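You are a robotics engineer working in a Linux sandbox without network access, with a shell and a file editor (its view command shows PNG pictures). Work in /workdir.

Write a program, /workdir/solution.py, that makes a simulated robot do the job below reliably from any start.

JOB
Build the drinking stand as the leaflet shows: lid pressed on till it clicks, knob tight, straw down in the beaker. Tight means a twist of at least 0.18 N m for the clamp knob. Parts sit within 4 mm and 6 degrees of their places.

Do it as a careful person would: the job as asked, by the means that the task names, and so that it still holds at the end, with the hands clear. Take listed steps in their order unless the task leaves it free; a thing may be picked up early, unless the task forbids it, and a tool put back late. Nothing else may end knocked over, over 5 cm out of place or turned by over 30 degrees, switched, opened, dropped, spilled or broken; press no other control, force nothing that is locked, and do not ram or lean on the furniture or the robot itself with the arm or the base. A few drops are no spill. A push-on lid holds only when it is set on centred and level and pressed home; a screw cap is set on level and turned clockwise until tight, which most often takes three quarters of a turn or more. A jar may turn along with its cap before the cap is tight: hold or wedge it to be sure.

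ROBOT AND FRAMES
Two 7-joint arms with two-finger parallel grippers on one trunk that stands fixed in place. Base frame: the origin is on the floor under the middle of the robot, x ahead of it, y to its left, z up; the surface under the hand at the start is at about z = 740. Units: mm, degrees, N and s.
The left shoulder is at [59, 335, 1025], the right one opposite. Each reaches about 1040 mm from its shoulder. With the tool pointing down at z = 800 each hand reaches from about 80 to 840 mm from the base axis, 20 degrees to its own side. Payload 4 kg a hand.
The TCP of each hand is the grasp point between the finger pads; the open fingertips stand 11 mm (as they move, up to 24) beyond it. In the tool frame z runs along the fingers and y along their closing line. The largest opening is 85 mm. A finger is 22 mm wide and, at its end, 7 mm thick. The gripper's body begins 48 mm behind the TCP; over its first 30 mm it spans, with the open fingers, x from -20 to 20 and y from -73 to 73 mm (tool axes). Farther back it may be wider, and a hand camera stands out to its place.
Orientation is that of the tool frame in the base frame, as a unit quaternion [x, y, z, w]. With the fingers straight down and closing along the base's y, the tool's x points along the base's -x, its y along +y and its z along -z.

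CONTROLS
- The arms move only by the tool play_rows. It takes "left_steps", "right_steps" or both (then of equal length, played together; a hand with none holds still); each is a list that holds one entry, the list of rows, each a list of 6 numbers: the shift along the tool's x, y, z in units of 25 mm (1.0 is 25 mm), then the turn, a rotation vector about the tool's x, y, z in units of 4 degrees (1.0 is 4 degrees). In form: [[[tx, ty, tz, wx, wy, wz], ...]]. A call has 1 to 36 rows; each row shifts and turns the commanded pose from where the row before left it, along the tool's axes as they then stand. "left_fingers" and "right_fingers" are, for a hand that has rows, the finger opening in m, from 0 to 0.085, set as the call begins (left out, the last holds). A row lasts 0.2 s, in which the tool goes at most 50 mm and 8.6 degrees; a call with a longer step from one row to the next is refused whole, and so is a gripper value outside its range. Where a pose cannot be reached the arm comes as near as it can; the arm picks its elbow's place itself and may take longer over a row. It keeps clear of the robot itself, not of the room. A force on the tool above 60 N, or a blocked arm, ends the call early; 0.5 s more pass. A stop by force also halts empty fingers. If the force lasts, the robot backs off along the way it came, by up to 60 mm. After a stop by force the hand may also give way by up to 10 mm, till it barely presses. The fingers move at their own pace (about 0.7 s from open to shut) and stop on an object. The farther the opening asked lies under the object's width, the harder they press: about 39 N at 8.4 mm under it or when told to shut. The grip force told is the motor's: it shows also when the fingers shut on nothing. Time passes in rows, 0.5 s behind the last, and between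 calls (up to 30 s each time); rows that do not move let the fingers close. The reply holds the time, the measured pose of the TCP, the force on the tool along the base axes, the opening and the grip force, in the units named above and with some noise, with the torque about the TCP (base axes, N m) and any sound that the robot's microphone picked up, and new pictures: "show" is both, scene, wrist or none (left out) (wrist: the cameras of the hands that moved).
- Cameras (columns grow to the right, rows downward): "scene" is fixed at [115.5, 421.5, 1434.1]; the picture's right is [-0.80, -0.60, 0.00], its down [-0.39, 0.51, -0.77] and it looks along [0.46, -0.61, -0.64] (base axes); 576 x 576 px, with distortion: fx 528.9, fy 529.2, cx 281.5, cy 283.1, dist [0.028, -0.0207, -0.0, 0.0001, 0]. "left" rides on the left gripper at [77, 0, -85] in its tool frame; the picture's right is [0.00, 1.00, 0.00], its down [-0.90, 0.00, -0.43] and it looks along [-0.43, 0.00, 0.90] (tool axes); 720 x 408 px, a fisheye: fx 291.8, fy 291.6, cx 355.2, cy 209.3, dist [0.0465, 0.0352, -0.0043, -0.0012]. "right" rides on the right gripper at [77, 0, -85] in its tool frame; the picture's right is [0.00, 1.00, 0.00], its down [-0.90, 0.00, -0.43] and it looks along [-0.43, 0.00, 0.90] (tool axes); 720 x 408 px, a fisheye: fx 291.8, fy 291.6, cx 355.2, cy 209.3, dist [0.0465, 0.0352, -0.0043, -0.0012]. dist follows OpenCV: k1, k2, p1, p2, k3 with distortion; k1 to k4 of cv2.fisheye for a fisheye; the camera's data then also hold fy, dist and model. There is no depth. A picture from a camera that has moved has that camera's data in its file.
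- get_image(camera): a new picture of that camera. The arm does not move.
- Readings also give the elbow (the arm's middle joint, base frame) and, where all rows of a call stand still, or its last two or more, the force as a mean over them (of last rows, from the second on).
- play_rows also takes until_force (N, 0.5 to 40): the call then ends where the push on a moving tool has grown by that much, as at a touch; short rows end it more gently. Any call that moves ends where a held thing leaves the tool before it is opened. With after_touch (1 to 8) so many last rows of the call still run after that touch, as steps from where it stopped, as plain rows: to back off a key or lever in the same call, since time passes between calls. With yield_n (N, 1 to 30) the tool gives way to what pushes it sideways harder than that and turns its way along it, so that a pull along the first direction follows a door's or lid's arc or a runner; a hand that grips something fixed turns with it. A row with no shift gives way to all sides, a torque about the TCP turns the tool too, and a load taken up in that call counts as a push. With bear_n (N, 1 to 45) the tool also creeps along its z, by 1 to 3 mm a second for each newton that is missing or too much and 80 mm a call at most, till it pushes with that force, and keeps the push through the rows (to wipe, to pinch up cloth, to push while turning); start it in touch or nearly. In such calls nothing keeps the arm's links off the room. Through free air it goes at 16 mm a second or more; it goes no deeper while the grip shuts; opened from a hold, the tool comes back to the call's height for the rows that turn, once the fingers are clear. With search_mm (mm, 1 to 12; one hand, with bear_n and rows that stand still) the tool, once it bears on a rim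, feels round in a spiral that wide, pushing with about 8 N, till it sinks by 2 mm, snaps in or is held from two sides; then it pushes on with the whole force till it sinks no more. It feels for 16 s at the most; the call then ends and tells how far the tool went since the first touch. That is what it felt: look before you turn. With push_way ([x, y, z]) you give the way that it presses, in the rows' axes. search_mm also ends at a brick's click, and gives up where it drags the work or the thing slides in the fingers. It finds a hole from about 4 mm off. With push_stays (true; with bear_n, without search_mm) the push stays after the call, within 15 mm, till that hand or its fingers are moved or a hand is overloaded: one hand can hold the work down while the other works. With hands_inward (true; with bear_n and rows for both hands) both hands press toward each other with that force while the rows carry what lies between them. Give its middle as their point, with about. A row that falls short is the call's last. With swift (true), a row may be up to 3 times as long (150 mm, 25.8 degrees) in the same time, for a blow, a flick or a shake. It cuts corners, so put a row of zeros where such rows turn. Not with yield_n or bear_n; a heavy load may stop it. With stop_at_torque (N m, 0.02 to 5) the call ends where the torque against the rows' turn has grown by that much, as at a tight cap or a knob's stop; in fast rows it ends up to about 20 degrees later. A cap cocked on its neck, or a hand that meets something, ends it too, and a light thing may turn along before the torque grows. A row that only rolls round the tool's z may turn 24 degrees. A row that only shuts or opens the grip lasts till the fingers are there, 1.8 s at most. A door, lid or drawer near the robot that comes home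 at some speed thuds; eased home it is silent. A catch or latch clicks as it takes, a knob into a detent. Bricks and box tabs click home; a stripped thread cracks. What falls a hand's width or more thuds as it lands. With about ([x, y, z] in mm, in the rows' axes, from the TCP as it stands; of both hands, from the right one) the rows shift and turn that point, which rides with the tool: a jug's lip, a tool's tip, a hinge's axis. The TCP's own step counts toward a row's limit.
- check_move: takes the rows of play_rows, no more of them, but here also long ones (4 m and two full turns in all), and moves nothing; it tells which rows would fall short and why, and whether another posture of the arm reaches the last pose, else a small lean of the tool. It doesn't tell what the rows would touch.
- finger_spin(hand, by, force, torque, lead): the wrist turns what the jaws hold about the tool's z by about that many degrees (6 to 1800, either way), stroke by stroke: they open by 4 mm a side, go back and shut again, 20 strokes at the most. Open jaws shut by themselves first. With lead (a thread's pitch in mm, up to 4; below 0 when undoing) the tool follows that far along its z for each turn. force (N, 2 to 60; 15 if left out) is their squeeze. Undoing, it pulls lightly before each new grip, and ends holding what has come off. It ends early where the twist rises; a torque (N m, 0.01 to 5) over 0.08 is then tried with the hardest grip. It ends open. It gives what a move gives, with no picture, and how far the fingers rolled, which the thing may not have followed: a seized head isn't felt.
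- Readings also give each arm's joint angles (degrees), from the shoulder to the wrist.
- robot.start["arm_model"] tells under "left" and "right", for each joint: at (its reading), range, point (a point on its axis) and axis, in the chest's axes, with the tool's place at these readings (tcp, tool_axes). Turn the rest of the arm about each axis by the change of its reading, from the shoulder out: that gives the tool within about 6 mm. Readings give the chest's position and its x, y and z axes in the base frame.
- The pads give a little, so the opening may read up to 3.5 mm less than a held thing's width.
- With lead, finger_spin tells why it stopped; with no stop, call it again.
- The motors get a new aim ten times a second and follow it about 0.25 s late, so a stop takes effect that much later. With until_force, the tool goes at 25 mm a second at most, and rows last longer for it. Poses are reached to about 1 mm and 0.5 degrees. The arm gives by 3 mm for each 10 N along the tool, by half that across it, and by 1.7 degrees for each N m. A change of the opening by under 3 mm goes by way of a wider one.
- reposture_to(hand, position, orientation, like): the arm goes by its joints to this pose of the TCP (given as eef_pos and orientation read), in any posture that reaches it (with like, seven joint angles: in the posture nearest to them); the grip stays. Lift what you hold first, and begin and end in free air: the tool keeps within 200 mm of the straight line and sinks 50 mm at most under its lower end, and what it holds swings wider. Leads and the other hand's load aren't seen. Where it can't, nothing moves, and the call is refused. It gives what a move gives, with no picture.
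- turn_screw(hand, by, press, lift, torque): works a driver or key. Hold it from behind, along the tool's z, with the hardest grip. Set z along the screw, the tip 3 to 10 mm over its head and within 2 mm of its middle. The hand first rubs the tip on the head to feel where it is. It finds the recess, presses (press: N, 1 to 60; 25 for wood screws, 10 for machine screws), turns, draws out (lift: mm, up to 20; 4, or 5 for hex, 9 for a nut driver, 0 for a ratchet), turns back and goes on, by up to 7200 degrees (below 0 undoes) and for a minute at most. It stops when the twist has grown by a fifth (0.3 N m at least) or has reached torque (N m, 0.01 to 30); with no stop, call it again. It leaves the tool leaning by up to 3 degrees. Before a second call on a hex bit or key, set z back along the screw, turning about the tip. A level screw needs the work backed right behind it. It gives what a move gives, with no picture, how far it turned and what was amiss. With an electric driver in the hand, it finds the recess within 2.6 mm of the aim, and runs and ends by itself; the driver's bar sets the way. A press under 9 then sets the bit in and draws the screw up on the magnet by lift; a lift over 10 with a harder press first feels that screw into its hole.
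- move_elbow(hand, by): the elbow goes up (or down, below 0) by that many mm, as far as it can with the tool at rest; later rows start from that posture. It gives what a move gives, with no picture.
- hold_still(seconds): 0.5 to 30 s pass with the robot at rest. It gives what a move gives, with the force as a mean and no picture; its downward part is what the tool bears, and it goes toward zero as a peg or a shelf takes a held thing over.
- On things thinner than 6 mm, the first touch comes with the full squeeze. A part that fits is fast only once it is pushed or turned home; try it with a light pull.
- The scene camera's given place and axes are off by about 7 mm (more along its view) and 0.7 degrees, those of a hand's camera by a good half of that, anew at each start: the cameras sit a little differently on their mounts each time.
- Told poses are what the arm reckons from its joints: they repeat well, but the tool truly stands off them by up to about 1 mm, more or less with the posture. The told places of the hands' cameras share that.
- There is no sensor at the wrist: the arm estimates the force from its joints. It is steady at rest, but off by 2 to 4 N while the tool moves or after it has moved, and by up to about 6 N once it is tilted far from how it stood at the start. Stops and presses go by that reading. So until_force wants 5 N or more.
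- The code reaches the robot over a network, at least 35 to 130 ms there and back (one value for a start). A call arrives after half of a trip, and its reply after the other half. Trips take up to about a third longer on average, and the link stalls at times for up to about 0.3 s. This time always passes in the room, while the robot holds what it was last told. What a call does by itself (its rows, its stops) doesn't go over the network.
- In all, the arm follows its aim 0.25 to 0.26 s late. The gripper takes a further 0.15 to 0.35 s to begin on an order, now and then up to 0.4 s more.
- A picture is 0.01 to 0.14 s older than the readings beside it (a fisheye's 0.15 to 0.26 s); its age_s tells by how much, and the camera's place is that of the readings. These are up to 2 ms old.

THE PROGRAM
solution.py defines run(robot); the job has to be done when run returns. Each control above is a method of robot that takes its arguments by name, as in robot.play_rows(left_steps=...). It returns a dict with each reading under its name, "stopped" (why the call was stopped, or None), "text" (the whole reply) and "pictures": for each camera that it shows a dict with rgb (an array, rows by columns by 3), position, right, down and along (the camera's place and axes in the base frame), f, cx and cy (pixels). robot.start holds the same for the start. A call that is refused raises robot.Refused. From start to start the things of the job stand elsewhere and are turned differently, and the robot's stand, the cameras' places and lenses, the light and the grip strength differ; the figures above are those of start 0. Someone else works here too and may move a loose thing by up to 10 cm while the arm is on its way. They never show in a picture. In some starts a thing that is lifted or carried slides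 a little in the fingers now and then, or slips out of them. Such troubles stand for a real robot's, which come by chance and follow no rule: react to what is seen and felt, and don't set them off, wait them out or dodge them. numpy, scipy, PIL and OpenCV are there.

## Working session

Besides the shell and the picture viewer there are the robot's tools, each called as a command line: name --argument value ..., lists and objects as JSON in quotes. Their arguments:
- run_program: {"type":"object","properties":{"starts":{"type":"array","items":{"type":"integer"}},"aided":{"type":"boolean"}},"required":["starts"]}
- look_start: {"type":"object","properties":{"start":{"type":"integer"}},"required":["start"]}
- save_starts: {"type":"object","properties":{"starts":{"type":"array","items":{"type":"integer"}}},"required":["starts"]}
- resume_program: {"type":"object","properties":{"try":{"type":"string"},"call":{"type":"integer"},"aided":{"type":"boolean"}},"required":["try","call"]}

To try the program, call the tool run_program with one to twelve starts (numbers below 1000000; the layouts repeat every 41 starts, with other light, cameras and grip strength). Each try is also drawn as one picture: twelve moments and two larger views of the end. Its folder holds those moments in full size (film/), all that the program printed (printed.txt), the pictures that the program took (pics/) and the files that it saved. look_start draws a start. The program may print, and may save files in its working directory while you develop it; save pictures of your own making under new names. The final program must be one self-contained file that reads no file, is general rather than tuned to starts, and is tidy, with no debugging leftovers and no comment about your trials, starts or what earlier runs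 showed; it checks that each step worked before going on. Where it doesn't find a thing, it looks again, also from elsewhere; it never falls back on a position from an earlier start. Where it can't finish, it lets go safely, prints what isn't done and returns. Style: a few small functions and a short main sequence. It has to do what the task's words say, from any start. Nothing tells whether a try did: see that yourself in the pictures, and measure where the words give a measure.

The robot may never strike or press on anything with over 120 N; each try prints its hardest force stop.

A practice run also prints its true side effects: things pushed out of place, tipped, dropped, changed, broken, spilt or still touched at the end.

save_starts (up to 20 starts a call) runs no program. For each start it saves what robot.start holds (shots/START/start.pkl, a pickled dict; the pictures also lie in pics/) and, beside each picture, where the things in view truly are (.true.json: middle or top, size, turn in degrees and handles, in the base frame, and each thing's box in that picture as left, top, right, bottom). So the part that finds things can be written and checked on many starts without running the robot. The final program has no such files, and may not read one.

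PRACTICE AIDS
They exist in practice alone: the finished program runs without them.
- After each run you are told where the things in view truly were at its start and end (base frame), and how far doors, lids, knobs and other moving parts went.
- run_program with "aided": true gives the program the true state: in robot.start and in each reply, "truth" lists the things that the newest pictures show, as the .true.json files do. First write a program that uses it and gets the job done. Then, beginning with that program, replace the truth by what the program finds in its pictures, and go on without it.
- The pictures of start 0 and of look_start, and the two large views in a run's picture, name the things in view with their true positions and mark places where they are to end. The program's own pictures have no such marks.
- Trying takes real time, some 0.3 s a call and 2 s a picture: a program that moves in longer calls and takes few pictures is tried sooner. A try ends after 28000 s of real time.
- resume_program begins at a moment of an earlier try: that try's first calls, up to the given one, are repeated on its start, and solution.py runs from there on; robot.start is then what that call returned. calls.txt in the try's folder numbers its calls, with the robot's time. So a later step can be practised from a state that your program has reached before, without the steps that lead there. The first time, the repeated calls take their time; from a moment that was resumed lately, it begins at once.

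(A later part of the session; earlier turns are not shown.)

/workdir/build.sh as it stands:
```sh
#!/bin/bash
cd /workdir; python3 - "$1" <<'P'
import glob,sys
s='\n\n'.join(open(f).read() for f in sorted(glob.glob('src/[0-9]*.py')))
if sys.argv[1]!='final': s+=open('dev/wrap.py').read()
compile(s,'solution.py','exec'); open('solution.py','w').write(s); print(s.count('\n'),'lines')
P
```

```bash
cd /workdir; cat src/5_plan.py src/6_act.py; cat dev/wrap.py dev/lab.py dev/L dev/show.py dev/ed.py; ls runs
```

```text
# ---------------------------------------------------------------- choosing grasps

BACK = frame(z=-65)
HOVER = 12


class Move(namedtuple('Move', 'cost hand grasp onto goal entry')):
    """goal is the thing's pose on the thing that it is set onto, or in the base frame where that is None."""

    def place(self):
        return self.goal if self.onto is None else self.onto.pose @ self.goal


def wide(thing):
    return min(thing.grips[0][2] + 22, 85)


def grasps(thing):
    """Tool poses in the thing's frame, by kind and by turn about a symmetric thing, and a cost for each kind."""
    width = thing.grips[0][2]
    sides, turns = ([0, 180], [0]) if thing.turns == 1 else ([0], np.arange(0, 360, 360 / (thing.turns or 12)))
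    kinds = product(range(len(thing.grips)), sides, range(-90, 91, 10), (0, 3, 6, 10, 15))
    index, side, pitch, depth = np.array(list(kinds)).T
    x, z, _ = np.array(thing.grips)[index].T
    poses = frame(x, 0, z, side, pitch) @ DOWN @ frame(z=depth - fingertips(width))
    balls = np.vstack([hand_balls(width + 6), hand_balls(wide(thing))])
    gaps = np.min([(distance(thing.solids, mapped(poses @ frame(z=-back), balls[:, :3])) - balls[:, 3]).min(-1)
                   for back in (0, 15)], 0)
    costs = 1.5 * (15 - depth) + index + .25 * abs(pitch - 5)
    return frame(yaw=turns) @ poses[gaps > 1.8, None], costs[gaps > 1.8]


def stay_costs(hand, thing, tools, rise, others):
    """What it costs to reach these tool poses with open fingers, and to rise from them with the thing."""
    stations = [tools, tools @ frame(z=BACK[2, 3] / 2), tools @ BACK, frame(z=rise / 2) @ tools, frame(z=rise) @ tools]
    reach = np.min([hand.reach(station) for station in stations], 0)
    able = (reach > 4) & (abs(tools[..., 2, 1]) < .15) & (tools[..., 2, 2] < -.55)
    shut, opened = hand_balls(thing.grips[0][2]), hand_balls(wide(thing))
    able[able] = headroom(tools[able], shut) > 2.2
    gaps = np.min([clearance(station[able], opened, others) for station in stations], 0)
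    costs = np.full(able.shape, np.inf)
    costs[able] = np.where(gaps > 2, np.maximum(15 - gaps, 0) ** 2 / 6 + np.maximum(40 - reach[able], 0) / 3, np.inf)
    return costs + abs(hand.twist(tools)) / 60


def moves(bench, thing, start, onto, goal, entry, choices):
    """The ways to bring a thing with one grasp from a pose to a goal, the best first."""
    (poses, costs), others, result = choices, bench.others(thing), []
    end = goal if onto is None else onto.pose @ goal
    if onto is not None and thing.name == 'knob':
        costs = np.where(poses[:, 0, 2, 2] < -.999, costs, np.inf)
    for hand in bench.hands:
        put = stay_costs(hand, thing, end @ poses, entry + HOVER, others)
        kinds = np.flatnonzero(np.isfinite(put.min(1) + costs))
        take = stay_costs(hand, thing, start @ poses[kinds], 50, others)
        for kind, row in zip(kinds, take):
            first, last = poses[kind, row.argmin()], poses[kind, put[kind].argmin()]
            result.append(Move(costs[kind] + row.min() + put[kind].min(), hand, first, onto, goal @ last @ inv(first), entry))
    return sorted((move for move in result if move.cost < np.inf), key=lambda move: move.cost)


def relays(bench, thing, seat, choices):
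    """Moves to free spots on the table from where the thing can then be brought to its seat."""
    result, near = [], bench.base.pose[0, 3]
    for _ in range(200):
        spot = frame(*random.uniform([near - 150, -350], [near + 30, 250]), TABLE, random.uniform(0, 360)) @ thing.rests[0]
        if clearance(spot, np.c_[thing.skin, 0 * thing.skin[:, 0]], bench.others(thing)) > 35:
            first = moves(bench, thing, thing.pose, None, spot, 10, choices)
            second = first and moves(bench, thing, spot, *seat, choices)
            if second:
                result.append(first[0]._replace(cost=first[0].cost + second[0].cost))
        if len(result) == 10:
            break
    return sorted(result, key=lambda move: move.cost)


def plan(bench, thing, daring):
    """The best move that the arm can make; with daring, one that may be further down the list."""
    onto = bench.things[thing.onto]
    seat = onto, inv(onto.seat) @ thing.seat, thing.entry
    poses, costs = grasps(thing)
    choices = poses, costs + random.uniform(0, daring, len(costs))
    for direct in (True, False):
        for move in (moves(bench, thing, thing.pose, *seat, choices) if direct else relays(bench, thing, seat, choices))[:12]:
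            take, put = thing.pose @ move.grasp, move.place() @ move.grasp
            way = [take @ BACK, take, frame(z=50) @ take, frame(z=move.entry + HOVER) @ put, put, put @ BACK]
            if move.cost < 70 + 2 * daring or not direct:
                if move.hand.can_pass([move.hand.place_of(pose) for pose in way]):
                    return move
    raise Trouble(f'no way to bring the {thing.name} to the stand')
# ---------------------------------------------------------------- building

TOUCH = 7
TAPS = [(0, 0)] + [(r * np.cos(t + r), r * np.sin(t + r)) for r in (1.4, 2.8) for t in np.arange(6) * 5 * np.pi / 3]


def aim(bench, hand, thing, grasp):
    """Looks at a thing and returns the tool's pose for the grasp."""
    before = thing.pose
    bench.observe(hand, thing, thing.carrier)
    if thing.doubted or thing.apart(before, thing.pose) > 12:
        raise Trouble(f'the {thing.name} is not where it was')
    return thing.pose @ grasp


def pick(bench, hand, thing, grasp):
    """Grips a thing and lifts it, looking before the approach and again before the fingers shut."""
    bench.travel(hand, thing.pose @ grasp @ BACK, wide(thing))
    hand.shift(aim(bench, hand, thing, grasp) @ BACK)
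    hand.way_out = hand.pose
    thing.doubted = hand.shift(thing.pose @ grasp, until_force=1.5 * TOUCH)
    if thing.doubted:
        raise Trouble(f'the hand met something at the {thing.name}')
    hand.shift(aim(bench, hand, thing, grasp))
    astray = gap(np.eye(4), inv(thing.pose @ grasp) @ hand.pose) * [1, 0, 1, 0, 1, 0]
    hand.grip(0)
    thing.doubted = not -6 < hand.opening - thing.grips[0][2] < 3
    if thing.doubted:
        raise Trouble(f'the fingers missed the {thing.name}')
    thing.origin, thing.carrier = (thing.pose, thing.carrier), None
    hand.held, hand.hold, hand.way_out = thing, inv(grasp @ nudged(np.eye(4), astray)), frame(z=50) @ hand.pose
    hand.withdraw()


def line_up(bench, move, offset):
    """Brings the held thing over its place by sight and returns its pose there."""
    hand, thing, rise = move.hand, move.hand.held, move.entry + HOVER
    for _ in range(4):
        bench.observe(hand, move.onto, move.onto and move.onto.carrier)
        goal = frame(*offset) @ thing.turned_like(move.place(), thing.pose)
        tool = goal @ inv(hand.hold)
        if move.onto and thing.apart(hand.hold, inv(move.grasp)) > 5:
            if stay_costs(hand, thing, tool[None], rise, bench.others(thing))[0] == np.inf:
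                raise Trouble(f'the {thing.name} has slid too far in the fingers')
        error = gap(hand.pose, frame(z=rise) @ tool)
        if norm(error * [1, 1, .4, 1, 1, 1]) > 15:
            bench.travel(hand, frame(z=rise) @ tool)
        else:
            hand.shift(frame(z=rise) @ tool)
        if norm(error) < 5:
            return goal
    raise Trouble(f'the {thing.name} does not come to rest over its place')


def lower(hand, goal, entry, beyond):
    """Lowers the held thing until it touches and returns how far it then is above its goal."""
    def height():
        return (hand.pose @ hand.hold)[2, 3] - goal[2, 3]
    hand.way_out, tool = hand.pose, goal @ inv(hand.hold)
    for force in (TOUCH, 2 * TOUCH):
        if not hand.play(frame(z=np.r_[np.arange(height() - 4, -beyond, -12), -beyond]) @ tool, until_force=force):
            raise Trouble(f'nothing is under the {hand.held.name}')
        if not 4 < height() < entry - 20:
            break
        tool = frame(z=-height()) @ hand.pose
    return height()


def press(hand):
    """Presses the lid down, a little at a time, and returns whether it clicked."""
    rest = hand.force[2]
    for _ in range(12):
        if 'snap' in hand.text or hand.force[2] - rest > 32:
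            break
        hand.shift(frame(z=-2) @ hand.pose, 1)
    return 'snap' in hand.text


def put(bench, move):
    """Sets the held thing in its place, feeling around for the way in where it does not go at once."""
    hand, thing = move.hand, move.hand.held
    above = frame(z=move.entry + HOVER + np.array([20, 0])) @ move.place() @ inv(hand.hold)
    bench.travel(hand, above[0] if hand.reach(above[0]) > 10 else above[1])
    for offset in TAPS:
        goal = line_up(bench, move, offset)
        height = lower(hand, goal, move.entry, 12 if move.onto else 30)
        if press(hand) if move.onto and thing.name == 'lid' else height < min(4.5, .45 * move.entry):
            thing.pose, hand.held, hand.way_out = goal, None, hand.pose @ BACK
            return hand.withdraw()
        hand.withdraw()
    bench.base.doubted = True
    raise Trouble(f'the {thing.name} does not go in')


def seated(bench, thing, pictures):
    """Whether the pictures show the part at its place on the stand."""
    onto = bench.things[thing.onto]
    place = onto.pose @ inv(onto.seat) @ thing.seat
    fit = bench.standing(thing, place, pictures)
    if fit.support > .35:
        thing.pose = thing.turned_like(fit.pose, place)
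    return fit.support > .35


def assemble(bench, thing, attempt):
    """Moves a part onto the stand, or to a spot from where it can get there, and returns whether it is on the stand."""
    if not bench.survey(thing, bench.base):
        raise Trouble(f'the {thing.name if thing.doubted else "base"} is not to be seen')
    if thing.carrier is not bench.base:
        move = plan(bench, thing, 4 * attempt)
        pick(bench, move.hand, thing, move.grasp)
        put(bench, move)
        thing.carrier = move.onto and bench.base
        picture = bench.observe(move.hand, thing.carrier or thing)
        if move.onto and not seated(bench, thing, [picture]):
            thing.lose(thing.pose)
            raise Trouble(f'the {thing.name} is not in its place')
    return thing.carrier is bench.base


def tighten(bench, attempt):
    """Screws the knob down and returns whether the twist rose to well over what counts as tight."""
    knob = bench.things['knob']
    _, hand, grasp, *_ = plan(bench, knob, 4 * attempt)
    bench.travel(hand, knob.pose @ grasp @ BACK, wide(knob))
    bench.observe(hand, bench.base)
    hand.way_out = hand.pose
    for depth in (0, 1.5, 3, 4.5, 6, 6, 6, 6):
        if hand.shift(knob.pose @ grasp @ frame(z=depth), until_force=2 * TOUCH):
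            raise Trouble('the hand met something at the knob')
        if hand.spin(720, .35):
            return True
    return False


def clear_hands(bench):
    """Gets the hands out from among the things, puts back what they still hold, and parks them."""
    for hand in bench.hands:
        hand.withdraw()
        if hand.held:
            thing, (pose, carrier) = hand.held, hand.held.origin
            put(bench, Move(0, hand, inv(hand.hold), None, pose, 30))
            thing.carrier = carrier
    for hand in bench.hands:
        hand.go_home(bench.others())


def insist(bench, step):
    """Tries a step, each time from clear hands, until it tells that it is done."""
    for attempt in range(10):
        try:
            clear_hands(bench)
            if step(attempt):
                return True
        except Trouble as trouble:
            print(f'Trouble: {trouble}.')
    return False


def run(robot):
    bench = Bench(robot)
    parts = [(f'fitting the {part.name}', partial(assemble, bench, part)) for part in bench.things.values() if part.onto]
    steps = [('finding the parts', bench.first_survey), *parts[:-1], ('tightening the knob', partial(tighten, bench)), parts[-1]]
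    for name, step in steps:
        if not insist(bench, step):
            print(f'Not done: {name}, and the steps after it.')
            break
    if not insist(bench, lambda attempt: True):
        print('Not done: clearing the hands.')


# ======================= development logging
import pickle, traceback, time as _time, builtins as _b
np.set_printoptions(suppress=True, linewidth=250, precision=1)
_LOG = open('log.txt', 'w'); _S = dict(n=0, truth={}, pics=[], robot=None)
def log(*a): _b.print(f'[{_S["n"]}]', *a, file=_LOG, flush=True)
def print(*a):
    log('PRINT', *a); _S['said'] = _S.get('said', 0) + 1
    if _S['said'] < 7: _b.print(f'[{_S["n"]}]', *a)
    if _S['said'] > 7 and not str(a[0]).startswith('Traceback'): raise KeyError('too many troubles')
_NAMES = {'stand base':'base','parts block':'block','square post':'post','steel straw':'straw','beaker ring':'ring','spacer tube':'spacer','straw guide':'guide','clamp knob':'knob','slim beaker':'beaker','beaker lid':'lid'}
def _err(thing, pose):
    t = _S['truth'].get(thing.name)
    if t is None or pose is None: return ''
    e = mapped(pose, thing.middle)[0] - t['centre']; m = 360 / (thing.turns or 1)
    return f' ERR {e}' + (f' yaw {(heading(pose) - t["yaw"] + m / 2) % m - m / 2:.1f}' if thing.turns else '') + (f' tilt{t["tilt"]}' if t['tilt'] else '')
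_call = Hand.call
def call(self, control, **k):
    _S['n'] += 1; r = _call(self, control, **k)
    if control == 'get_image': _S['truth'] = {_NAMES.get(t['name']): t for t in r.get('truth') or []}
    if control == 'hold_still': _S['joints'] = r[self.side + '_joint angles']; log('  at', self.side, self.place_of(self.pose).round(), 'J', np.round(_S['joints']), 'tw', round(float(self.twist(self.pose))))
    extra = [l for l in r['text'].split('\n') if not l.startswith(('left_', 'right_', 'chest', 'clock', 'left joints', 'right joints'))]
    if control == 'check_move':
        if 'short' in r['text']: log('check', r['text'][:200])
    elif control != 'get_image' and (r.get('stopped') or extra or control not in ('play_rows', 'hold_still')):
        log(control, self.side, np.array(r[self.side + '_eef_pos']), 'op', r[self.side + '_opening'], 'F', r[self.side + '_wrist_force'], (r.get('stopped') or '')[:90], str([e for e in extra if not e.startswith('stopped in')])[:200])
    return r
Hand.call = call
_play = Hand.play
def play(self, poses, opening=None, **k):
    before = self.pose; r = _play(self, poses, opening, **k)
    _S.setdefault('res', []).append((_S['n'], self.side, before, poses[-1], self.pose, r, k.get('until_force'), self.held and self.held.name))
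    return r
Hand.play = play
_look = Hand.look
def look(self):
    p = _look(self); b = _S['bench']
    _S['pics'].append(dict(n=_S['n'], side=self.side, shot={k: v for k, v in p.shot.items() if k != 'rgb'}, pose=self.pose, opening=self.opening, mount=self.mount, colour=self.table_colour,
        held=self.held and self.held.name, hold=self.hold, truth=_S['truth'], things={t.name: (t.pose, t.carrier and t.carrier.name) for t in b.things.values()}))
    return p
Hand.look = look
def _wrap(owner, name, after):
    f = owner[name] if isinstance(owner, dict) else getattr(owner, name)
    def g(*a, **k):
        r = f(*a, **k); after(r, *a, **k); return r
    owner.__setitem__(name, g) if isinstance(owner, dict) else setattr(owner, name, g)
_refine = refine
def refine(thing, *a, **k):
    f = _refine(thing, *a, **k); _S.setdefault('fits', {}).setdefault(thing.name, []).append(f); return f
def _fits(thing):
    F = _S.get('fits', {}).pop(thing.name, []); return ' '.join(f'{f.score:.2f}/{f.support:.2f}' for f in F[:5]) + (f' n{F[0].seen}' if F else '')
_wrap(Bench, '__init__', lambda r, b, robot: _S.update(bench=b))
_wrap(globals(), 'calibrate', lambda r, h, p, *a: (_S.pop('fits', 0), log('mount', h.side, len(p), np.array2string(gap(np.eye(4), h.mount), precision=2))))
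_wrap(Bench, 'find', lambda r, b, t, p: log('find', t.name, 'DOUBT' * int(t.doubted), t.carrier and t.carrier.name, None if t.pose is None else t.pose[:3, 3], None if t.pose is None else t.pose[:3, 2], _fits(t)))
def _observed(r, b, hand, *needed):
    _S['pics'][-1]['after'] = {t.name: t.pose for t in b.things.values()}
    for t in [hand.held, *needed]:
        if t: log('  see', t.name, 'held' * (t is hand.held), _fits(t), _err(t, t.pose), f'slid {t.apart(t.pose, hand.pose @ _S["pics"][-1]["hold"]):.1f}' if t is hand.held else '')
    for t in b.others(hand.held, *needed):
        old = _S['pics'][-1]['things'][t.name][0]
        if old is not None and t.carrier is None and t.apart(old, t.pose) > 6: log('  MOVED', t.name, round(t.apart(old, t.pose)), _fits(t), _err(t, t.pose))
    _S.pop('fits', 0)
_wrap(Bench, 'observe', _observed)
_wrap(globals(), 'plan', lambda m, b, t, d: log('PLAN', t.name, m.hand.side, 'cost', round(m.cost), 'onto', m.onto and m.onto.name, 'take', m.hand.place_of(t.pose @ m.grasp), 'put', m.hand.place_of((m.goal if m.onto is None else m.onto.pose @ m.goal) @ m.grasp)))
_wrap(globals(), 'lower', lambda h, hand, goal, *e: (log('lower', hand.held.name, f'{h:.1f}'), _S.setdefault('sum', []).append(f'{hand.held.name[:2]}{h:.1f}')))
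_wrap(globals(), 'seated', lambda ok, b, t, p: log('seated', t.name, ok, _fits(t), _err(t, t.pose), 'rel', gap(t.seat, t.turned_like(inv(b.base.pose) @ t.pose, t.seat))))
_run = run
def run(robot):
    t0 = _time.process_time()
    try: _run(robot)
    except KeyError as e: _b.print(repr(e))
    except Exception: _b.print(traceback.format_exc()[-900:])
    finally:
        _b.print(' '.join(_S.get('sum', []))[:400], f'| cpu {_time.process_time() - t0:.0f}')
        pickle.dump(_S['pics'], open('pics.pkl', 'wb')); pickle.dump(_S.get('res'), open('res.pkl', 'wb'))
import sys; sys.path.insert(0,'/workdir/dev')
from lib import *
g=load(); globals().update(g)
class Stub:
    start=pickle.load(open('/workdir/shots/3/start.pkl','rb'))
    class Refused(Exception): pass
    def check_move(s,**k): return {'text':''}
def bench_at(run,n):
    R=pickle.load(open(f'/workdir/runs/{run}/pics.pkl','rb')); r=[r for r in R if r['n']<=n][-1]; b=Bench(Stub())
    for name,t in b.things.items():
        t.pose=(r.get('after') or {}).get(name,r['things'][name][0]); c=r['things'][name][1]; t.carrier=c and b.things[c]; t.doubted=False
    for h in b.hands: h.pose=h.park
    return b,r
#!/bin/bash
# L run from to [filter-out regex]
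awk -F'[][]' -v a=$2 -v b=$3 '$2>=a && $2<=b' /workdir/runs/$1/log.txt | grep -vE "${4:-^$}" | sed -e 's/stopped in row [0-9]* ([a-z]* hand): the force on the tool //' -e 's/changed by as much.*cmd//' -e 's/changed by as much[^[]*/TOUCH /' -e 's/  */ /g' | cut -c1-${5:-170}
import sys; sys.path.insert(0,'/workdir/dev')
from lib import *
g=load('1','2'); globals().update(g)
# show.py run n1,n2 [scale] [crop x0,y0,x1,y1] [cols]
run=sys.argv[1]; ns=[int(x) for x in sys.argv[2].split(',')]; sc=int(sys.argv[3]) if len(sys.argv)>3 else 1
crop=[int(x) for x in sys.argv[4].split(',')] if len(sys.argv)>4 and sys.argv[4]!='-' else None
C=catalogue(); ims=[]
for r,p in replay(g,run,ns):
    T=r.get('after') or {n:v[0] for n,v in r['things'].items()}
    if r['held'] and 'after' not in r: T[r['held']]=r['pose']@r['hold']
    for n,t in C.items(): t.pose=T[n]
    K=[t for t in C.values() if t.pose is not None]
    im=p.shot['rgb'].copy(); im=(255*(im/255.)**.7).astype(np.uint8); im=cv2.resize(im,None,fx=sc,fy=sc,interpolation=cv2.INTER_CUBIC)
    cs,_=cv2.findContours(cv2.resize(p.free.astype(np.uint8),None,fx=sc,fy=sc),cv2.RETR_LIST,cv2.CHAIN_APPROX_NONE); cv2.drawContours(im,cs,-1,(0,90,255),1)
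    for th in K:
        e=outline(th,th.pose,p,[o for o in K if o is not th])
        for q in p.project(mapped(inv(p.pose)@th.pose,e[:,:3])):
            u,v=np.round((q+.5)*sc-.5).astype(int); im[v:v+1+(sc>1),u:u+1+(sc>1)]=(255,0,255)
    if crop: im=im[crop[1]*sc:crop[3]*sc,crop[0]*sc:crop[2]*sc].copy()
    cv2.putText(im,str(r['n']),(4,14),0,.5,(255,255,0),1); ims.append(im)
tile(ims,'/tmp/m.png',int(sys.argv[5]) if len(sys.argv)>5 else 2)
def sub(f,a,b):
    f='/workdir/'+f; s=open(f).read(); assert s.count(a)==1,(f,a,s.count(a)); open(f,'w').write(s.replace(a,b))
def swap(f,start,end,new):
    f='/workdir/'+f; s=open(f).read(); a=s.index(start); b=s.index(end,a+1) if end else len(s); open(f,'w').write(s[:a]+new+s[b:])
002_start1
003_start1
004_start1
005_start1
006_start1
007_start0
008_start0
009_start0
010_start0
011_start0
012_start0
013_start0
014_start0
014_start1
014_start2
014_start3
014_start4
014_start5
014_start6
014_start7
014_start8
014_start9
015_start3
016_start3
017_start3
018_start0
018_start1
018_start2
018_start4
019_start0
019_start1
019_start2
019_start4
```

```bash
cd /workdir; sed -i '1i import sys; sys.path.insert(0,"/workdir/dev")' /tmp/s.py; time python3 /tmp/s.py; cat dev/lib.py; grep -n "spin" runs/019_start0/log.txt | head -20
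```

```text
017_start3  0.65[-0.6 -0.6 -1.6] 0.50[ 1.5  0.2 -1.6] | held [ 2.  -0.2 -0.7] -> [ 2.1 -0.2 -0.7]
018_start0  0.50[ 1.7  0.  -1.7] 0.72[-0.7 -0.9 -1.8] | held [-0.7 -0.1 -1. ] -> [-0.4  0.2 -0.9] | held [ 0.5  0.3 -0.7] -> [ 0.2  0.3 -0.8]
018_start2  0.66[-0.7 -0.3 -1.9] 0.61[-1.5 -0.4 -2. ] | held [-1.1 -0.6 -0.3] -> [-1.8  0.1 -0.4] | held [-0.9  0.5  0. ] -> [-1.3  0.6 -0.1]
019_start2  0.65[-1.1 -0.4 -1.3] 0.66[-1.8 -0.4 -1.3] | held [-0.6 -0.3  0.9] -> [-1.5 -0.1  0.7] | held [-2.  -0.5  0.5] -> [-1.8 -0.1  0.5]
019_start4  0.76[-0.4 -1.1 -1.3] 0.68[-1.  -1.1 -1.3] | held [-1.1 -0.5  0.3] -> [-0.9  0.   0.3] | held [-1.3 -1.1  0.5] -> [-1.3 -0.6  0.5]
019_start4  0.43[ 1.8  0.1 -0.3] 0.54[-0.3 -1.2 -0.4] | held [-1.7 -0.7  0.4] -> [-3.   0.2  0.1] | held [-3.3  0.2  0.2] -> [-5.9  0.2  4.8]
post [ 1.5 -1.2 -1.3]
post [ 1.  -1.5 -2.1]
False (array([624.1, -79.9, 755.6]), array([ 1. ,  0.1, -0.1]), (np.float64(1.2277226734276736), np.float64(0.7997434303422523), 984)) 1.8576064109802246
False (array([625.4, -79.7, 761. ]), array([ 1. ,  0.1, -0.2]), (np.float64(1.2303537682193015), np.float64(0.8030698106742372), 913)) 1.8891067504882812
True False 1.8430099487304688
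import sys,pickle,glob,json,time,os
import numpy as np
np.set_printoptions(suppress=True,linewidth=200,precision=2)
def load(*names):
    src=''.join(open(f).read()+'\n\n' for f in sorted(glob.glob('/workdir/src/[0-9]*.py')) if not names or os.path.basename(f)[0] in names)
    open('/tmp/all_%d.py'%os.getpid(),'w').write(src)
    g={}; exec(compile(src,'/tmp/all_%d.py'%os.getpid(),'exec'),g); return g
NAMES={'stand base':'base','parts block':'block','square post':'post','steel straw':'straw','beaker ring':'ring','spacer tube':'spacer','straw guide':'guide','clamp knob':'knob','slim beaker':'beaker','beaker lid':'lid','leaflet':'leaflet'}
def true_poses(g,truth):
    frame=g['frame']; out={}
    for t in truth:
        n=NAMES.get(t['name'])
        if not n: continue
        if n=='leaflet' and t['centre'][1]>400: continue
        off={'base':-50,'ring':-49,'guide':-37.2}.get(n,0)
        out[n]=frame(*t['centre'][:2],t['foot_top_z'][0],t['yaw'])@frame(off)
        if n=='leaflet': out[n]=out[n]@frame(0,-29,133,90,-63)
    return out
class FakeHand:
    def __init__(s): s.mount=np.eye(4); s.table_colour=None
def survey(g,s,keep=(0,1,2,4,5,6)):
    D=pickle.load(open(f'/workdir/runs/014_start{s}/survey.pkl','rb')); H={'left':FakeHand(),'right':FakeHand()}; P=[]
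    for i in keep:
        d=D[i]; h=H[d['side']]; r=d['reply']; h.opening=r[d['side']+'_opening']
        h.pose=g['rigid'](r[d['side']+'_eef_pos'],g['Rotation'].from_quat(r[d['side']+'_orientation'])); P.append(g['Picture'](d['pic'],h))
    return H,P,true_poses(g,[t for d in D for t in d['truth']])
def overlay(g,pic,items,others=(),sc=2,crop=None):
    import cv2
    im=pic.shot['rgb'].copy(); im[~pic.free,2]=np.maximum(im[~pic.free,2],110); im=cv2.resize(im,None,fx=sc,fy=sc,interpolation=cv2.INTER_CUBIC)
    for th,T in items:
        e=g['outline'](th,T,pic,others)
        for p in pic.project(g['mapped'](np.linalg.inv(pic.pose)@T,e[:,:3])):
            u,v=np.round((p+.5)*sc-.5).astype(int); im[v:v+1+(sc>1),u:u+1+(sc>1)]=(255,0,255)
    return im if crop is None else im[crop[1]*sc:crop[3]*sc,crop[0]*sc:crop[2]*sc]
def tile(ims,out,cols=2):
    from PIL import Image
    h=max(i.shape[0] for i in ims); w=max(i.shape[1] for i in ims)
    ims=[np.pad(i,((0,h-i.shape[0]),(0,w-i.shape[1]),(0,0))) for i in ims]
    while len(ims)%cols: ims.append(ims[0]*0)
    Image.fromarray(np.vstack([np.hstack(ims[i:i+cols]) for i in range(0,len(ims),cols)])).save(out)
def replay(g,run,ns=None,maps=True):
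    """Pictures of a run, rebuilt: list of (record, Picture)."""
    from PIL import Image
    R=pickle.load(open(f'/workdir/runs/{run}/pics.pkl','rb')); fs=[f for f in sorted(glob.glob(f'/workdir/runs/{run}/pics/*.png'),key=lambda f:int(os.path.basename(f).split('_')[0])) if '/000_' not in f]; out=[]
    for r,f in zip(R,fs):
        if ns is not None and r['n'] not in ns: continue
        h=FakeHand(); h.pose,h.opening,h.mount,h.table_colour,h.side=r['pose'],r['opening'],r['mount'],r['colour'],r['side']
        r['file']=f; out.append((r,g['Picture'](dict(r['shot'],rgb=np.array(Image.open(f).convert('RGB'))),h)))
        if not maps: out[-1][1].maps=np.broadcast_to(np.float32(0),out[-1][1].maps.shape)
    return out
190:[301] finger_spin right [560.1 -90.5 952.6] op 49.1 F [1.4, -0.9, -2.6]  ['fingers rolled: 720.0', 'strokes: 5']
211:[324] finger_spin right [559.6 -90.5 953.5] op 49.1 F [0.2, -0.7, -1.0]  ['fingers rolled: 720.0', 'strokes: 5']Traceback (most recent call last):
  File "/tmp/s.py", line 27, in <module>
    m=plan(b,t,0); print(m.cost,m.hand.side,m.onto and m.onto.name,m.hand.place_of(t.pose@m.grasp),m.hand.place_of(m.place()@m.grasp))
  File "/tmp/all_4229.py", line 903, in plan
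    for move in (moves(bench, thing, thing.pose, *seat, choices) if direct else relays(bench, thing, seat, choices))[:12]:
                 ~~~~~^^^^^^^^^^^^^^^^^^^^^^^^^^^^^^^^^^^^^^^^^^
  File "/tmp/all_4229.py", line 874, in moves
    take = stay_costs(hand, thing, start @ poses[kinds], 50, others)
                                   ~~~~~~^~~~~~~~~~~~~~
ValueError: matmul: Input operand 0 does not have enough dimensions (has 0, gufunc core with signature (n?,k),(k,m?)->(n?,m?) requires 1)

real	0m11.305s
user	0m11.057s
sys	0m0.341s
```

```bash
cd /workdir; dev/L 019_start0 285 345 'see|check' 200 | head -50; grep -n "finger_spin" runs/019_start*/log.txt | cut -c1-260 | head -20
```

```text
[287] play_rows right [559.5 -90.1 954.5] op 33.1 F [0.4, 0.0, 0.0] TOUCH []
[287] lower knob 0.1
[290] at right [ 559. -90. 1020. -120. -0. 0.] J [ 4. 43. -49. 61. 31. 88. 14.] tw 14
[291] seated knob True 1.33/0.62 n67 ERR [-0.7 -0.6 0.2] rel [ 0.4 -0.2 -0. 0. 0. 0. ]
[294] reposture_to right [ 349.4 -470.2 1100.1] op 56.0 F [0.0, 1.2, -1.5] []
[295] PLAN knob right cost 2 onto post take [ 559.3 -90.5 954.5 -120.3 0. 0. ] put [ 559.1 -90.7 954.5 -120.3 0. 0. ]
[298] at right [ 558. -89. 1020. -120. 0. -0.] J [ 3. 43. -51. 61. 32. 88. 14.] tw 14
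[301] finger_spin right [560.1 -90.5 952.6] op 49.1 F [1.4, -0.9, -2.6] ['fingers rolled: 720.0', 'strokes: 5']
[302] play_rows right [559.2 -91.2 952. ] op 49.1 F [1.5, 0.1, -0.4] ['right hand out of reach, approached as far as the arm can: row 20 (row 20: joint 6, 7 at its end (1 is at the shoulder); short by
[302] PRINT Trouble: the right arm stopped short.
[304] play_rows right [558.4 -92.2 952.3] op 56.0 F [2.1, -1.2, -0.4] ['right hand out of reach, approached as far as the arm can: row 1 (row 1: joint 6, 7 at its end (1 is at the shoulder); short by 
[304] PRINT Trouble: the right arm stopped short.
[309] play_rows right [557.1 -93.6 965.6] op 56.0 F [1.8, 0.5, -0.6] ['right hand out of reach, approached as far as the arm can: row 2 (row 2: joint 6, 7 at its end (1 is at the shoulder); short by 1
[309] PRINT Trouble: the right arm stopped short.
[314] play_rows right [556.8 -95.6 977.3] op 56.0 F [2.4, 0.4, -0.5] ['right hand out of reach, approached as far as the arm can: row 2 (row 2: joint 6, 7 at its end (1 is at the shoulder); short by 1
[314] PRINT Trouble: the right arm stopped short.
[317] reposture_to right [ 350.1 -470. 1099.8] op 56.0 F [1.0, 0.8, -1.1] []
[318] PLAN knob right cost 5 onto post take [ 559.4 -90.7 954.5 -120.4 0. -0. ] put [ 559.2 -90.8 954.5 -120.4 0. 0. ]
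[321] at right [ 558. -89. 1022. -120. 0. 0.] J [ 3. 43. -51. 61. 32. 88. 14.] tw 14
[324] finger_spin right [559.6 -90.5 953.5] op 49.1 F [0.2, -0.7, -1.0] ['fingers rolled: 720.0', 'strokes: 5']
[325] play_rows right [559. -91.7 952.9] op 49.1 F [-0.1, -0.8, 0.0] ['right hand out of reach, approached as far as the arm can: row 20 (row 20: joint 6, 7 at its end (1 is at the shoulder); short by
[325] PRINT Trouble: the right arm stopped short.
[327] play_rows right [557.5 -92.8 952.9] op 56.0 F [0.2, 0.4, -1.4] ['right hand out of reach, approached as far as the arm can: row 1 (row 1: joint 6, 7 at its end (1 is at the shoulder); short by 3
[327] PRINT Trouble: the right arm stopped short.
[332] play_rows right [556.7 -93.9 966.2] op 56.0 F [-0.1, 1.4, -1.4] ['right hand out of reach, approached as far as the arm can: row 2 (row 2: joint 6, 7 at its end (1 is at the shoulder); short by 
[332] PRINT Trouble: the right arm stopped short.
runs/019_start0/log.txt:190:[301] finger_spin right [560.1 -90.5 952.6] op 49.1 F [1.4, -0.9, -2.6]  ['fingers rolled: 720.0', 'strokes: 5']
runs/019_start0/log.txt:211:[324] finger_spin right [559.6 -90.5 953.5] op 49.1 F [0.2, -0.7, -1.0]  ['fingers rolled: 720.0', 'strokes: 5']
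runs/019_start2/log.txt:167:[264] finger_spin right [509.3 -90.1 952.4] op 50.3 F [2.7, 0.9, -1.6]  ['fingers rolled: 720.0', 'strokes: 5']
runs/019_start2/log.txt:168:[267] finger_spin right [509.8 -90.8 950.9] op 50.3 F [-0.8, 0.2, -1.0]  ['fingers rolled: 720.0', 'strokes: 5']
runs/019_start2/log.txt:183:[285] finger_spin right [509.6 -91.  952.9] op 50.3 F [-0.2, 0.4, -1.7]  ['fingers rolled: 720.0', 'strokes: 5']
runs/019_start2/log.txt:184:[288] finger_spin right [509.5 -91.2 952.7] op 49.6 F [0.2, 1.6, -3.0] the twist at the wrist rose to the torque asked for ['fingers rolled: 32.0', 'strokes: 2', 'stopped: the twist at the wrist rose to the torque asked for']
runs/019_start4/log.txt:217:[341] finger_spin right [ 610.  -139.7  953.1] op 49.9 F [0.0, 0.6, 0.1]  ['fingers rolled: 720.0', 'strokes: 5']
runs/019_start4/log.txt:229:[357] finger_spin right [ 609.9 -141.2  952. ] op 49.1 F [0.9, 0.5, 1.2]  ['fingers rolled: 720.0', 'strokes: 6']
runs/019_start4/log.txt:230:[359] finger_spin right [ 609.9 -140.2  952.2] op 49.1 F [-0.2, 0.8, 0.3]  ['fingers rolled: 720.0', 'strokes: 5']
runs/019_start4/log.txt:245:[377] finger_spin right [ 609.4 -141.2  955.2] op 49.1 F [-0.6, 2.0, -0.2] the twist at the wrist rose to the torque asked for ['fingers rolled: 32.0', 'strokes: 2', 'stopped: the twist at the wrist rose to the torque asked for']
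```

```bash
cd /workdir; ./build.sh; python3 -c "import solution"
```

```text
1156 lines
```

run_program --starts '[0,1,5,6,7,8]' --aided true

```text
start 0: the program ran to its end; ended at 659 s after 319 calls; force stops 0; side effects: none; picture: runs/020_start0/film.png
truly, at the start (base frame, mm): square post middle [503.0, -294.0, 831.0], turned -66.0 degrees; beaker ring middle [421.0, 22.0, 748.0], turned 82.0 degrees; spacer tube middle [593.0, 42.0, 790.0], turned -64.0 degrees; slim beaker middle [595.0, 109.0, 796.0], turned 5.0 degrees; straw guide middle [693.0, -42.0, 748.0], turned 100.0 degrees; steel straw middle [530.0, -356.0, 857.0], turned -66.0 degrees; beaker lid middle [525.0, 200.0, 752.0], turned 89.0 degrees; clamp knob middle [411.0, -212.0, 752.0], turned -178.0 degrees; parts block middle [515.0, -321.0, 755.0], turned -66.0 degrees; stand base middle [560.0, -140.0, 759.0], turned -90.0 degrees
truly, at the end (base frame, mm): square post middle [560.0, -90.0, 839.0], turned -90.0 degrees; beaker ring middle [561.0, -139.0, 792.0], turned -89.0 degrees; spacer tube middle [560.0, -90.0, 850.0], turned -90.0 degrees; slim beaker middle [560.0, -168.0, 808.0], turned 17.0 degrees; straw guide middle [560.0, -127.0, 908.0], turned -90.0 degrees; steel straw middle [561.0, -168.0, 868.0], turned -58.0 degrees; beaker lid middle [560.0, -168.0, 870.0], turned 73.0 degrees; clamp knob middle [560.0, -90.0, 928.0], turned 141.0 degrees; parts block middle [515.0, -321.0, 755.0], turned -66.0 degrees; tomato pizza slice middle [470.0, 720.0, 763.0], turned -87.0 degrees
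[150] Trouble: the beaker is not where it was.
po-0.3 ri0.3 sp0.1 be0.3 li2.7 gu0.1 kn-0.2 st-0.1 | cpu 33

start 1: the program ran to its end; ended at 862 s after 419 calls; force stops 0; side effects: none; picture: runs/020_start1/film.png
truly, at the start (base frame, mm): square post middle [509.0, -208.0, 831.0], turned -75.0 degrees; beaker ring middle [404.0, 115.0, 748.0], turned -4.0 degrees; spacer tube middle [535.0, 92.0, 790.0], turned -117.0 degrees; slim beaker middle [659.0, 229.0, 796.0], turned 79.0 degrees; straw guide middle [649.0, 4.0, 748.0], turned 63.0 degrees; steel straw middle [526.0, -274.0, 857.0], turned -75.0 degrees; beaker lid middle [397.0, 222.0, 752.0], turned 66.0 degrees; clamp knob middle [341.0, -200.0, 752.0], turned 67.0 degrees; parts block middle [517.0, -237.0, 755.0], turned -75.0 degrees; stand base middle [510.0, -40.0, 759.0], turned -90.0 degrees; leaflet middle [819.0, -7.0, 873.0], turned -91.0 degrees
truly, at the end (base frame, mm): square post middle [510.0, 10.0, 839.0], turned -90.0 degrees; beaker ring middle [510.0, -39.0, 792.0], turned -90.0 degrees; spacer tube middle [510.0, 10.0, 850.0], turned 90.0 degrees; slim beaker middle [509.0, -69.0, 808.0], turned 59.0 degrees; straw guide middle [510.0, -27.0, 908.0], turned -90.0 degrees; steel straw middle [510.0, -68.0, 868.0], turned -59.0 degrees; beaker lid middle [509.0, -69.0, 870.0], turned 59.0 degrees; clamp knob middle [510.0, 10.0, 928.0], turned 52.0 degrees; parts block middle [517.0, -237.0, 755.0], turned -75.0 degrees
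[130] Trouble: the ring slipped out.
[200] Trouble: the spacer slipped out.
po-0.3 ri2.9 ri-0.3 sp1.2 be-0.0 li-0.9 gu1.2 kn-0.2 st0.1 | cpu 47

start 5: the program ran to its end; ended at 722 s after 338 calls; force stops 0; side effects: none; picture: runs/020_start5/film.png
truly, at the start (base frame, mm): square post middle [645.0, -197.0, 831.0], turned -115.0 degrees; beaker ring middle [419.0, 144.0, 748.0], turned 11.0 degrees; spacer tube middle [536.0, 126.0, 790.0], turned -105.0 degrees; slim beaker middle [594.0, 333.0, 796.0], turned -131.0 degrees; straw guide middle [392.0, -341.0, 748.0], turned 32.0 degrees; steel straw middle [616.0, -258.0, 857.0], turned -115.0 degrees; beaker lid middle [482.0, 262.0, 752.0], turned -125.0 degrees; clamp knob middle [419.0, -196.0, 752.0], turned 25.0 degrees; parts block middle [633.0, -224.0, 755.0], turned -115.0 degrees; stand base middle [560.0, -40.0, 759.0], turned -90.0 degrees
truly, at the end (base frame, mm): square post middle [560.0, 10.0, 839.0], turned -90.0 degrees; beaker ring middle [560.0, -39.0, 792.0], turned -90.0 degrees; spacer tube middle [560.0, 10.0, 850.0], turned -90.0 degrees; slim beaker middle [559.0, -68.0, 808.0], turned -167.0 degrees; straw guide middle [561.0, -27.0, 908.0], turned -90.0 degrees; steel straw middle [559.0, -68.0, 868.0], turned -121.0 degrees; beaker lid middle [559.0, -68.0, 870.0], turned -128.0 degrees; clamp knob middle [560.0, 10.0, 928.0], turned -2.0 degrees
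po22.8 po0.1 ri0.0 ri-0.4 sp-0.6 be0.7 li0.6 gu-0.2 kn-0.3 st0.2 | cpu 34

start 6: the program ran to its end; ended at 684 s after 338 calls; force stops 0; side effects: none; picture: runs/020_start6/film.png
truly, at the start (base frame, mm): square post middle [615.0, -280.0, 831.0], turned -61.0 degrees; beaker ring middle [707.0, 167.0, 748.0], turned 29.0 degrees; spacer tube middle [549.0, 68.0, 790.0], turned -125.0 degrees; slim beaker middle [675.0, -14.0, 796.0], turned 118.0 degrees; straw guide middle [418.0, -229.0, 748.0], turned -4.0 degrees; steel straw middle [647.0, -340.0, 857.0], turned -61.0 degrees; beaker lid middle [396.0, 333.0, 752.0], turned -81.0 degrees; clamp knob middle [397.0, -330.0, 752.0], turned 58.0 degrees; stand base middle [560.0, -90.0, 759.0], turned -90.0 degrees; parts block middle [629.0, -306.0, 755.0], turned -61.0 degrees
truly, at the end (base frame, mm): square post middle [560.0, -40.0, 839.0], turned -91.0 degrees; beaker ring middle [560.0, -89.0, 792.0], turned -91.0 degrees; spacer tube middle [560.0, -40.0, 850.0], turned -91.0 degrees; slim beaker middle [559.0, -118.0, 808.0], turned 115.0 degrees; straw guide middle [560.0, -77.0, 908.0], turned -91.0 degrees; steel straw middle [558.0, -118.0, 868.0], turned -39.0 degrees; beaker lid middle [559.0, -118.0, 870.0], turned -73.0 degrees; clamp knob middle [560.0, -40.0, 928.0], turned 22.0 degrees
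po0.1 ri-0.6 ri-0.7 sp-0.1 be-0.2 li1.6 gu-1.1 kn-0.4 st2.5 | cpu 36

start 7: the program ran to its end; ended at 697 s after 309 calls; force stops 0; side effects: none; picture: runs/020_start7/film.png
truly, at the start (base frame, mm): square post middle [698.0, -343.0, 831.0], turned -85.0 degrees; beaker ring middle [530.0, 62.0, 748.0], turned 89.0 degrees; spacer tube middle [630.0, 52.0, 790.0], turned -106.0 degrees; slim beaker middle [499.0, 207.0, 796.0], turned -39.0 degrees; straw guide middle [554.0, -406.0, 748.0], turned 54.0 degrees; steel straw middle [703.0, -411.0, 857.0], turned -85.0 degrees; beaker lid middle [741.0, 161.0, 752.0], turned 27.0 degrees; clamp knob middle [601.0, -492.0, 752.0], turned 95.0 degrees; parts block middle [701.0, -373.0, 755.0], turned -85.0 degrees; stand base middle [660.0, -190.0, 759.0], turned -90.0 degrees
truly, at the end (base frame, mm): square post middle [660.0, -140.0, 839.0], turned 179.0 degrees; beaker ring middle [659.0, -189.0, 792.0], turned -91.0 degrees; spacer tube middle [660.0, -140.0, 850.0], turned 179.0 degrees; slim beaker middle [658.0, -217.0, 808.0], turned -68.0 degrees; straw guide middle [659.0, -177.0, 908.0], turned -91.0 degrees; steel straw middle [658.0, -218.0, 869.0], turned -59.0 degrees; beaker lid middle [658.0, -217.0, 870.0], turned 14.0 degrees; clamp knob middle [660.0, -140.0, 928.0], turned 69.0 degrees; tomato pizza slice middle [570.0, 670.0, 763.0], turned -87.0 degrees
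po-0.3 ri0.6 sp-0.2 be0.2 li1.7 gu0.4 kn0.0 st0.1 | cpu 30

start 8: the program ran to its end; ended at 765 s after 380 calls; force stops 0; side effects: none; picture: runs/020_start8/film.png
truly, at the start (base frame, mm): square post middle [709.0, -264.0, 831.0], turned -113.0 degrees; beaker ring middle [401.0, 78.0, 748.0], turned 75.0 degrees; spacer tube middle [571.0, 99.0, 790.0], turned -62.0 degrees; slim beaker middle [607.0, 226.0, 796.0], turned 175.0 degrees; straw guide middle [568.0, -255.0, 748.0], turned -145.0 degrees; steel straw middle [681.0, -326.0, 857.0], turned -113.0 degrees; beaker lid middle [450.0, 309.0, 752.0], turned -163.0 degrees; clamp knob middle [387.0, -295.0, 752.0], turned -154.0 degrees; parts block middle [697.0, -292.0, 755.0], turned -113.0 degrees; stand base middle [560.0, -40.0, 759.0], turned -90.0 degrees; leaflet middle [806.0, 47.0, 873.0], turned -100.0 degrees
truly, at the end (base frame, mm): square post middle [560.0, 10.0, 839.0], turned -91.0 degrees; beaker ring middle [559.0, -39.0, 792.0], turned -91.0 degrees; spacer tube middle [560.0, 10.0, 850.0], turned -91.0 degrees; slim beaker middle [558.0, -68.0, 808.0], turned 171.0 degrees; straw guide middle [560.0, -27.0, 908.0], turned -91.0 degrees; steel straw middle [558.0, -67.0, 868.0], turned -90.0 degrees; beaker lid middle [558.0, -68.0, 870.0], turned -174.0 degrees; clamp knob middle [560.0, 10.0, 928.0], turned 171.0 degrees
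[129] Trouble: the spacer slipped out.
[245] Trouble: the lid is not in its place.
po0.1 ri-0.2 sp0.1 be0.3 li3.7 gu-0.0 kn0.1 st0.0 | cpu 38
```

```bash
cd /workdir; dev/L 020_start1 100 235 'at (left|right)|check' 190; echo; cat runs/020_start1/printed.txt | tail -20 | cut -c1-300
```

```text
[103] see ring held 0.24/0.16 0.45/0.25 0.66/0.43 0.61/0.38 0.62/0.38 n219 ERR [ 1. 0.1 -0.9] yaw -0.3 tilt23 slid 47.7
[107] see ring held 0.92/0.29 1.07/0.47 1.26/0.60 1.26/0.59 1.07/0.45 n230 ERR [ 0.9 -0.6 1.6] yaw -0.3 slid 4.6
[109] play_rows right [375.3 -68.7 775.6] op 12.1 F [1.2, -1.1, 1.3] TOUCH []
[109] lower ring 2.9
[113] see ring 1.33/0.60 n349 ERR [ 1.6 -0.7 -0. ] yaw -0.2 
[116] reposture_to right [ 350.3 -469.9 1100.4] op 33.9 F [1.8, 0.4, -0.3] []
[117] PLAN ring right cost 32 onto post take [377.7 -48.7 767.8 -94.2 -30. -0. ] put [ 511.2 -27.6 811.8 -270.2 -30. 0. ]
[121] see ring 1.35/0.64 n328 ERR [ 1.2 -0.1 -0. ] yaw -0.1 
[125] see ring 1.08/0.43 1.08/0.43 n300 ERR [ 1.2 -0.6 -0. ] yaw -0.1 
[130] play_rows right [354.5 -46.8 882.1] op 0.0 F [1.5, 0.0, 2.0] stopped in row 6 (right hand): the held thing left the tool; the commanded pose is now the []
[130] PRINT Trouble: the ring slipped out.
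[133] reposture_to right [ 350. -469.8 1099.7] op 0.0 F [0.2, -0.7, -0.3] []
[146] reposture_to left [ 350.3 470.4 1099.6] op 85.0 F [-0.3, 1.4, -0.9] []
[158] find leaflet None [801.7 -7.4 867.2] [-0.9 0. 0.5] 1.10/0.48 n505
[158] find block None [ 517.8 -236.8 740. ] [-0. 0. 1.] 1.44/0.80 n1043
[158] find base None [510.5 10.1 740. ] [-0. 0. 1.] 1.20/0.73 n1977
[158] find ring None [374.4 -89.1 740. ] [ 0. -0. 1.] 0.28/0.28 1.40/0.68 0.78/0.44 0.87/0.49 1.47/0.75 n1408
[158] find spacer None [534.8 92.7 740. ] [-0. 0. 1.] 1.41/0.77 n885
[158] find beaker None [659. 229.8 740. ] [-0. -0. 1.] 1.21/0.63 n1041
[158] find lid None [397.1 223.1 740. ] [ 0. -0. 1.] 1.46/0.78 n602
[158] find guide None [633.1 -29.4 740. ] [-0. -0. 1.] 1.38/0.70 n1540
[158] find knob None [ 342.9 -199.9 740. ] [ 0. -0. 1.] 1.42/0.74 n244
[158] find straw block [ 526.7 -270.6 744. ] [-0. -0. 1.] 0.24/0.14 1.42/0.78 n533
[159] PLAN ring right cost 37 onto post take [377.4 -52.4 767.8 -94.6 -30. -0. ] put [ 510.7 -27.3 811.8 -270. -30. -0. ]
[163] see ring 1.37/0.66 n328 ERR [ 1. -0.9 -0. ] yaw 0.1 
[167] see ring 1.09/0.44 1.08/0.43 n300 ERR [ 1.1 -1.4 -0. ] yaw 0.3 
[174] see ring held 1.09/0.53 1.19/0.66 0.79/0.26 0.61/0.19 0.42/0.21 n212 ERR [ 0.1 0. -0.9] yaw -0.2 slid 0.8
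[174] see post 1.16/0.73 n108 ERR [ 0.9 -0.1 0.2] yaw 0.0 
[174] see base 1.27/0.84 n129 ERR [ 0.8 0.2 -0. ] yaw -0.1 
[177] see ring held 1.16/0.62 1.19/0.66 0.79/0.26 0.62/0.19 0.41/0.18 n214 ERR [-0.3 0.5 -0.4] yaw -0.2 slid 0.2
[177] see post 1.25/0.61 n55 ERR [ 0.8 -0.2 0.2] yaw 0.1 
[177] see base 1.32/0.86 n127 ERR [ 0.7 0.2 -0. ] yaw -0.1 
[179] play_rows right [511.3 -26.6 811.7] op 12.1 F [0.6, -1.8, 0.3] TOUCH []
[179] lower ring -0.3
[183] see base 0.98/0.48 0.98/0.49 0.46/0.10 0.58/0.30 n310 ERR [ 0.4 0.8 -0. ] yaw 0.1 
[183] seated ring True 1.45/0.75 n301 ERR [0.1 0.5 2. ] yaw -0.8 tilt3 rel [ 0.6 0.6 -0. -0. 0. 0.2]
[186] reposture_to right [ 349.9 -470. 1100.1] op 33.9 F [-0.4, -1.1, 0.3] []
[187] PLAN spacer right cost 6 onto post take [ 534.8 92.7 830.3 -117.3 0. 0. ] put [510.4 10.4 890.3 -89.7 -0. 0. ]
[191] see spacer 1.45/0.81 n177 ERR [ 0.8 -0.6 -0. ] yaw -0.1 
[195] see spacer 1.34/0.72 n163 ERR [ 1.3 -0.4 -0. ] yaw -0.2 
[200] play_rows right [ 490.7 50.3 1047. ] op 0.0 F [0.4, -1.3, 0.2] stopped in row 10 (right hand): the held thing left the tool; the commanded pose is now th ['heard: thud']
[200] PRINT Trouble: the spacer slipped out.
[203] reposture_to right [ 349.7 -469.9 1099.9] op 0.0 F [0.5, -0.8, -0.6] []
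[216] reposture_to left [ 349.9 470.2 1099.7] op 85.0 F [-0.9, 0.6, -0.1] []
[228] find leaflet None [802. -7.8 866.6] [-0.9 0. 0.5] 1.14/0.50 n496
[228] find block None [ 517.9 -236.8 740. ] [0. 0. 1.] 1.49/0.83 n910
[228] find base None [510.5 10.1 740. ] [-0. 0. 1.] 1.19/0.73 n1815
[228] find spacer None [513. 110.6 751.1] [0.3 1. 0. ] 0.30/0.26 0.95/0.43 1.06/0.45 1.03/0.50 0.95/0.41 n635
[228] find beaker None [659.1 229.6 740. ] [-0. -0. 1.] 1.22/0.64 n1252
[228] find lid None [397.5 223. 740. ] [ 0. -0. 1.] 1.44/0.77 n717
[228] find guide None [633.3 -29.6 740. ] [-0. -0. 1.] 1.39/0.72 n1254
[228] find knob None [ 343. -199.8 740. ] [0. 0. 1.] 1.42/0.76 n129
[228] find straw block [ 526.8 -270.7 744. ] [-0. -0. 1.] 0.18/0.12 1.34/0.77 n502
[229] PLAN spacer left cost 51 onto post take [542.2 203.4 765.2 253.8 -49.8 -1.4] put [510.5 23.3 897.3 90.3 40. -0. ]
[230] reposture_to right [ 350.2 -470.2 1100.2] op 84.6 F [1.1, -0.3, -0.6] []
[234] see spacer 1.30/0.78 n199 ERR [-0.3 -0.4 0.8] yaw 6.4 tilt90 

[130] Trouble: the ring slipped out.
[200] Trouble: the spacer slipped out.
po-0.3 ri2.9 ri-0.3 sp1.2 be-0.0 li-0.9 gu1.2 kn-0.2 st0.1 | cpu 47
```

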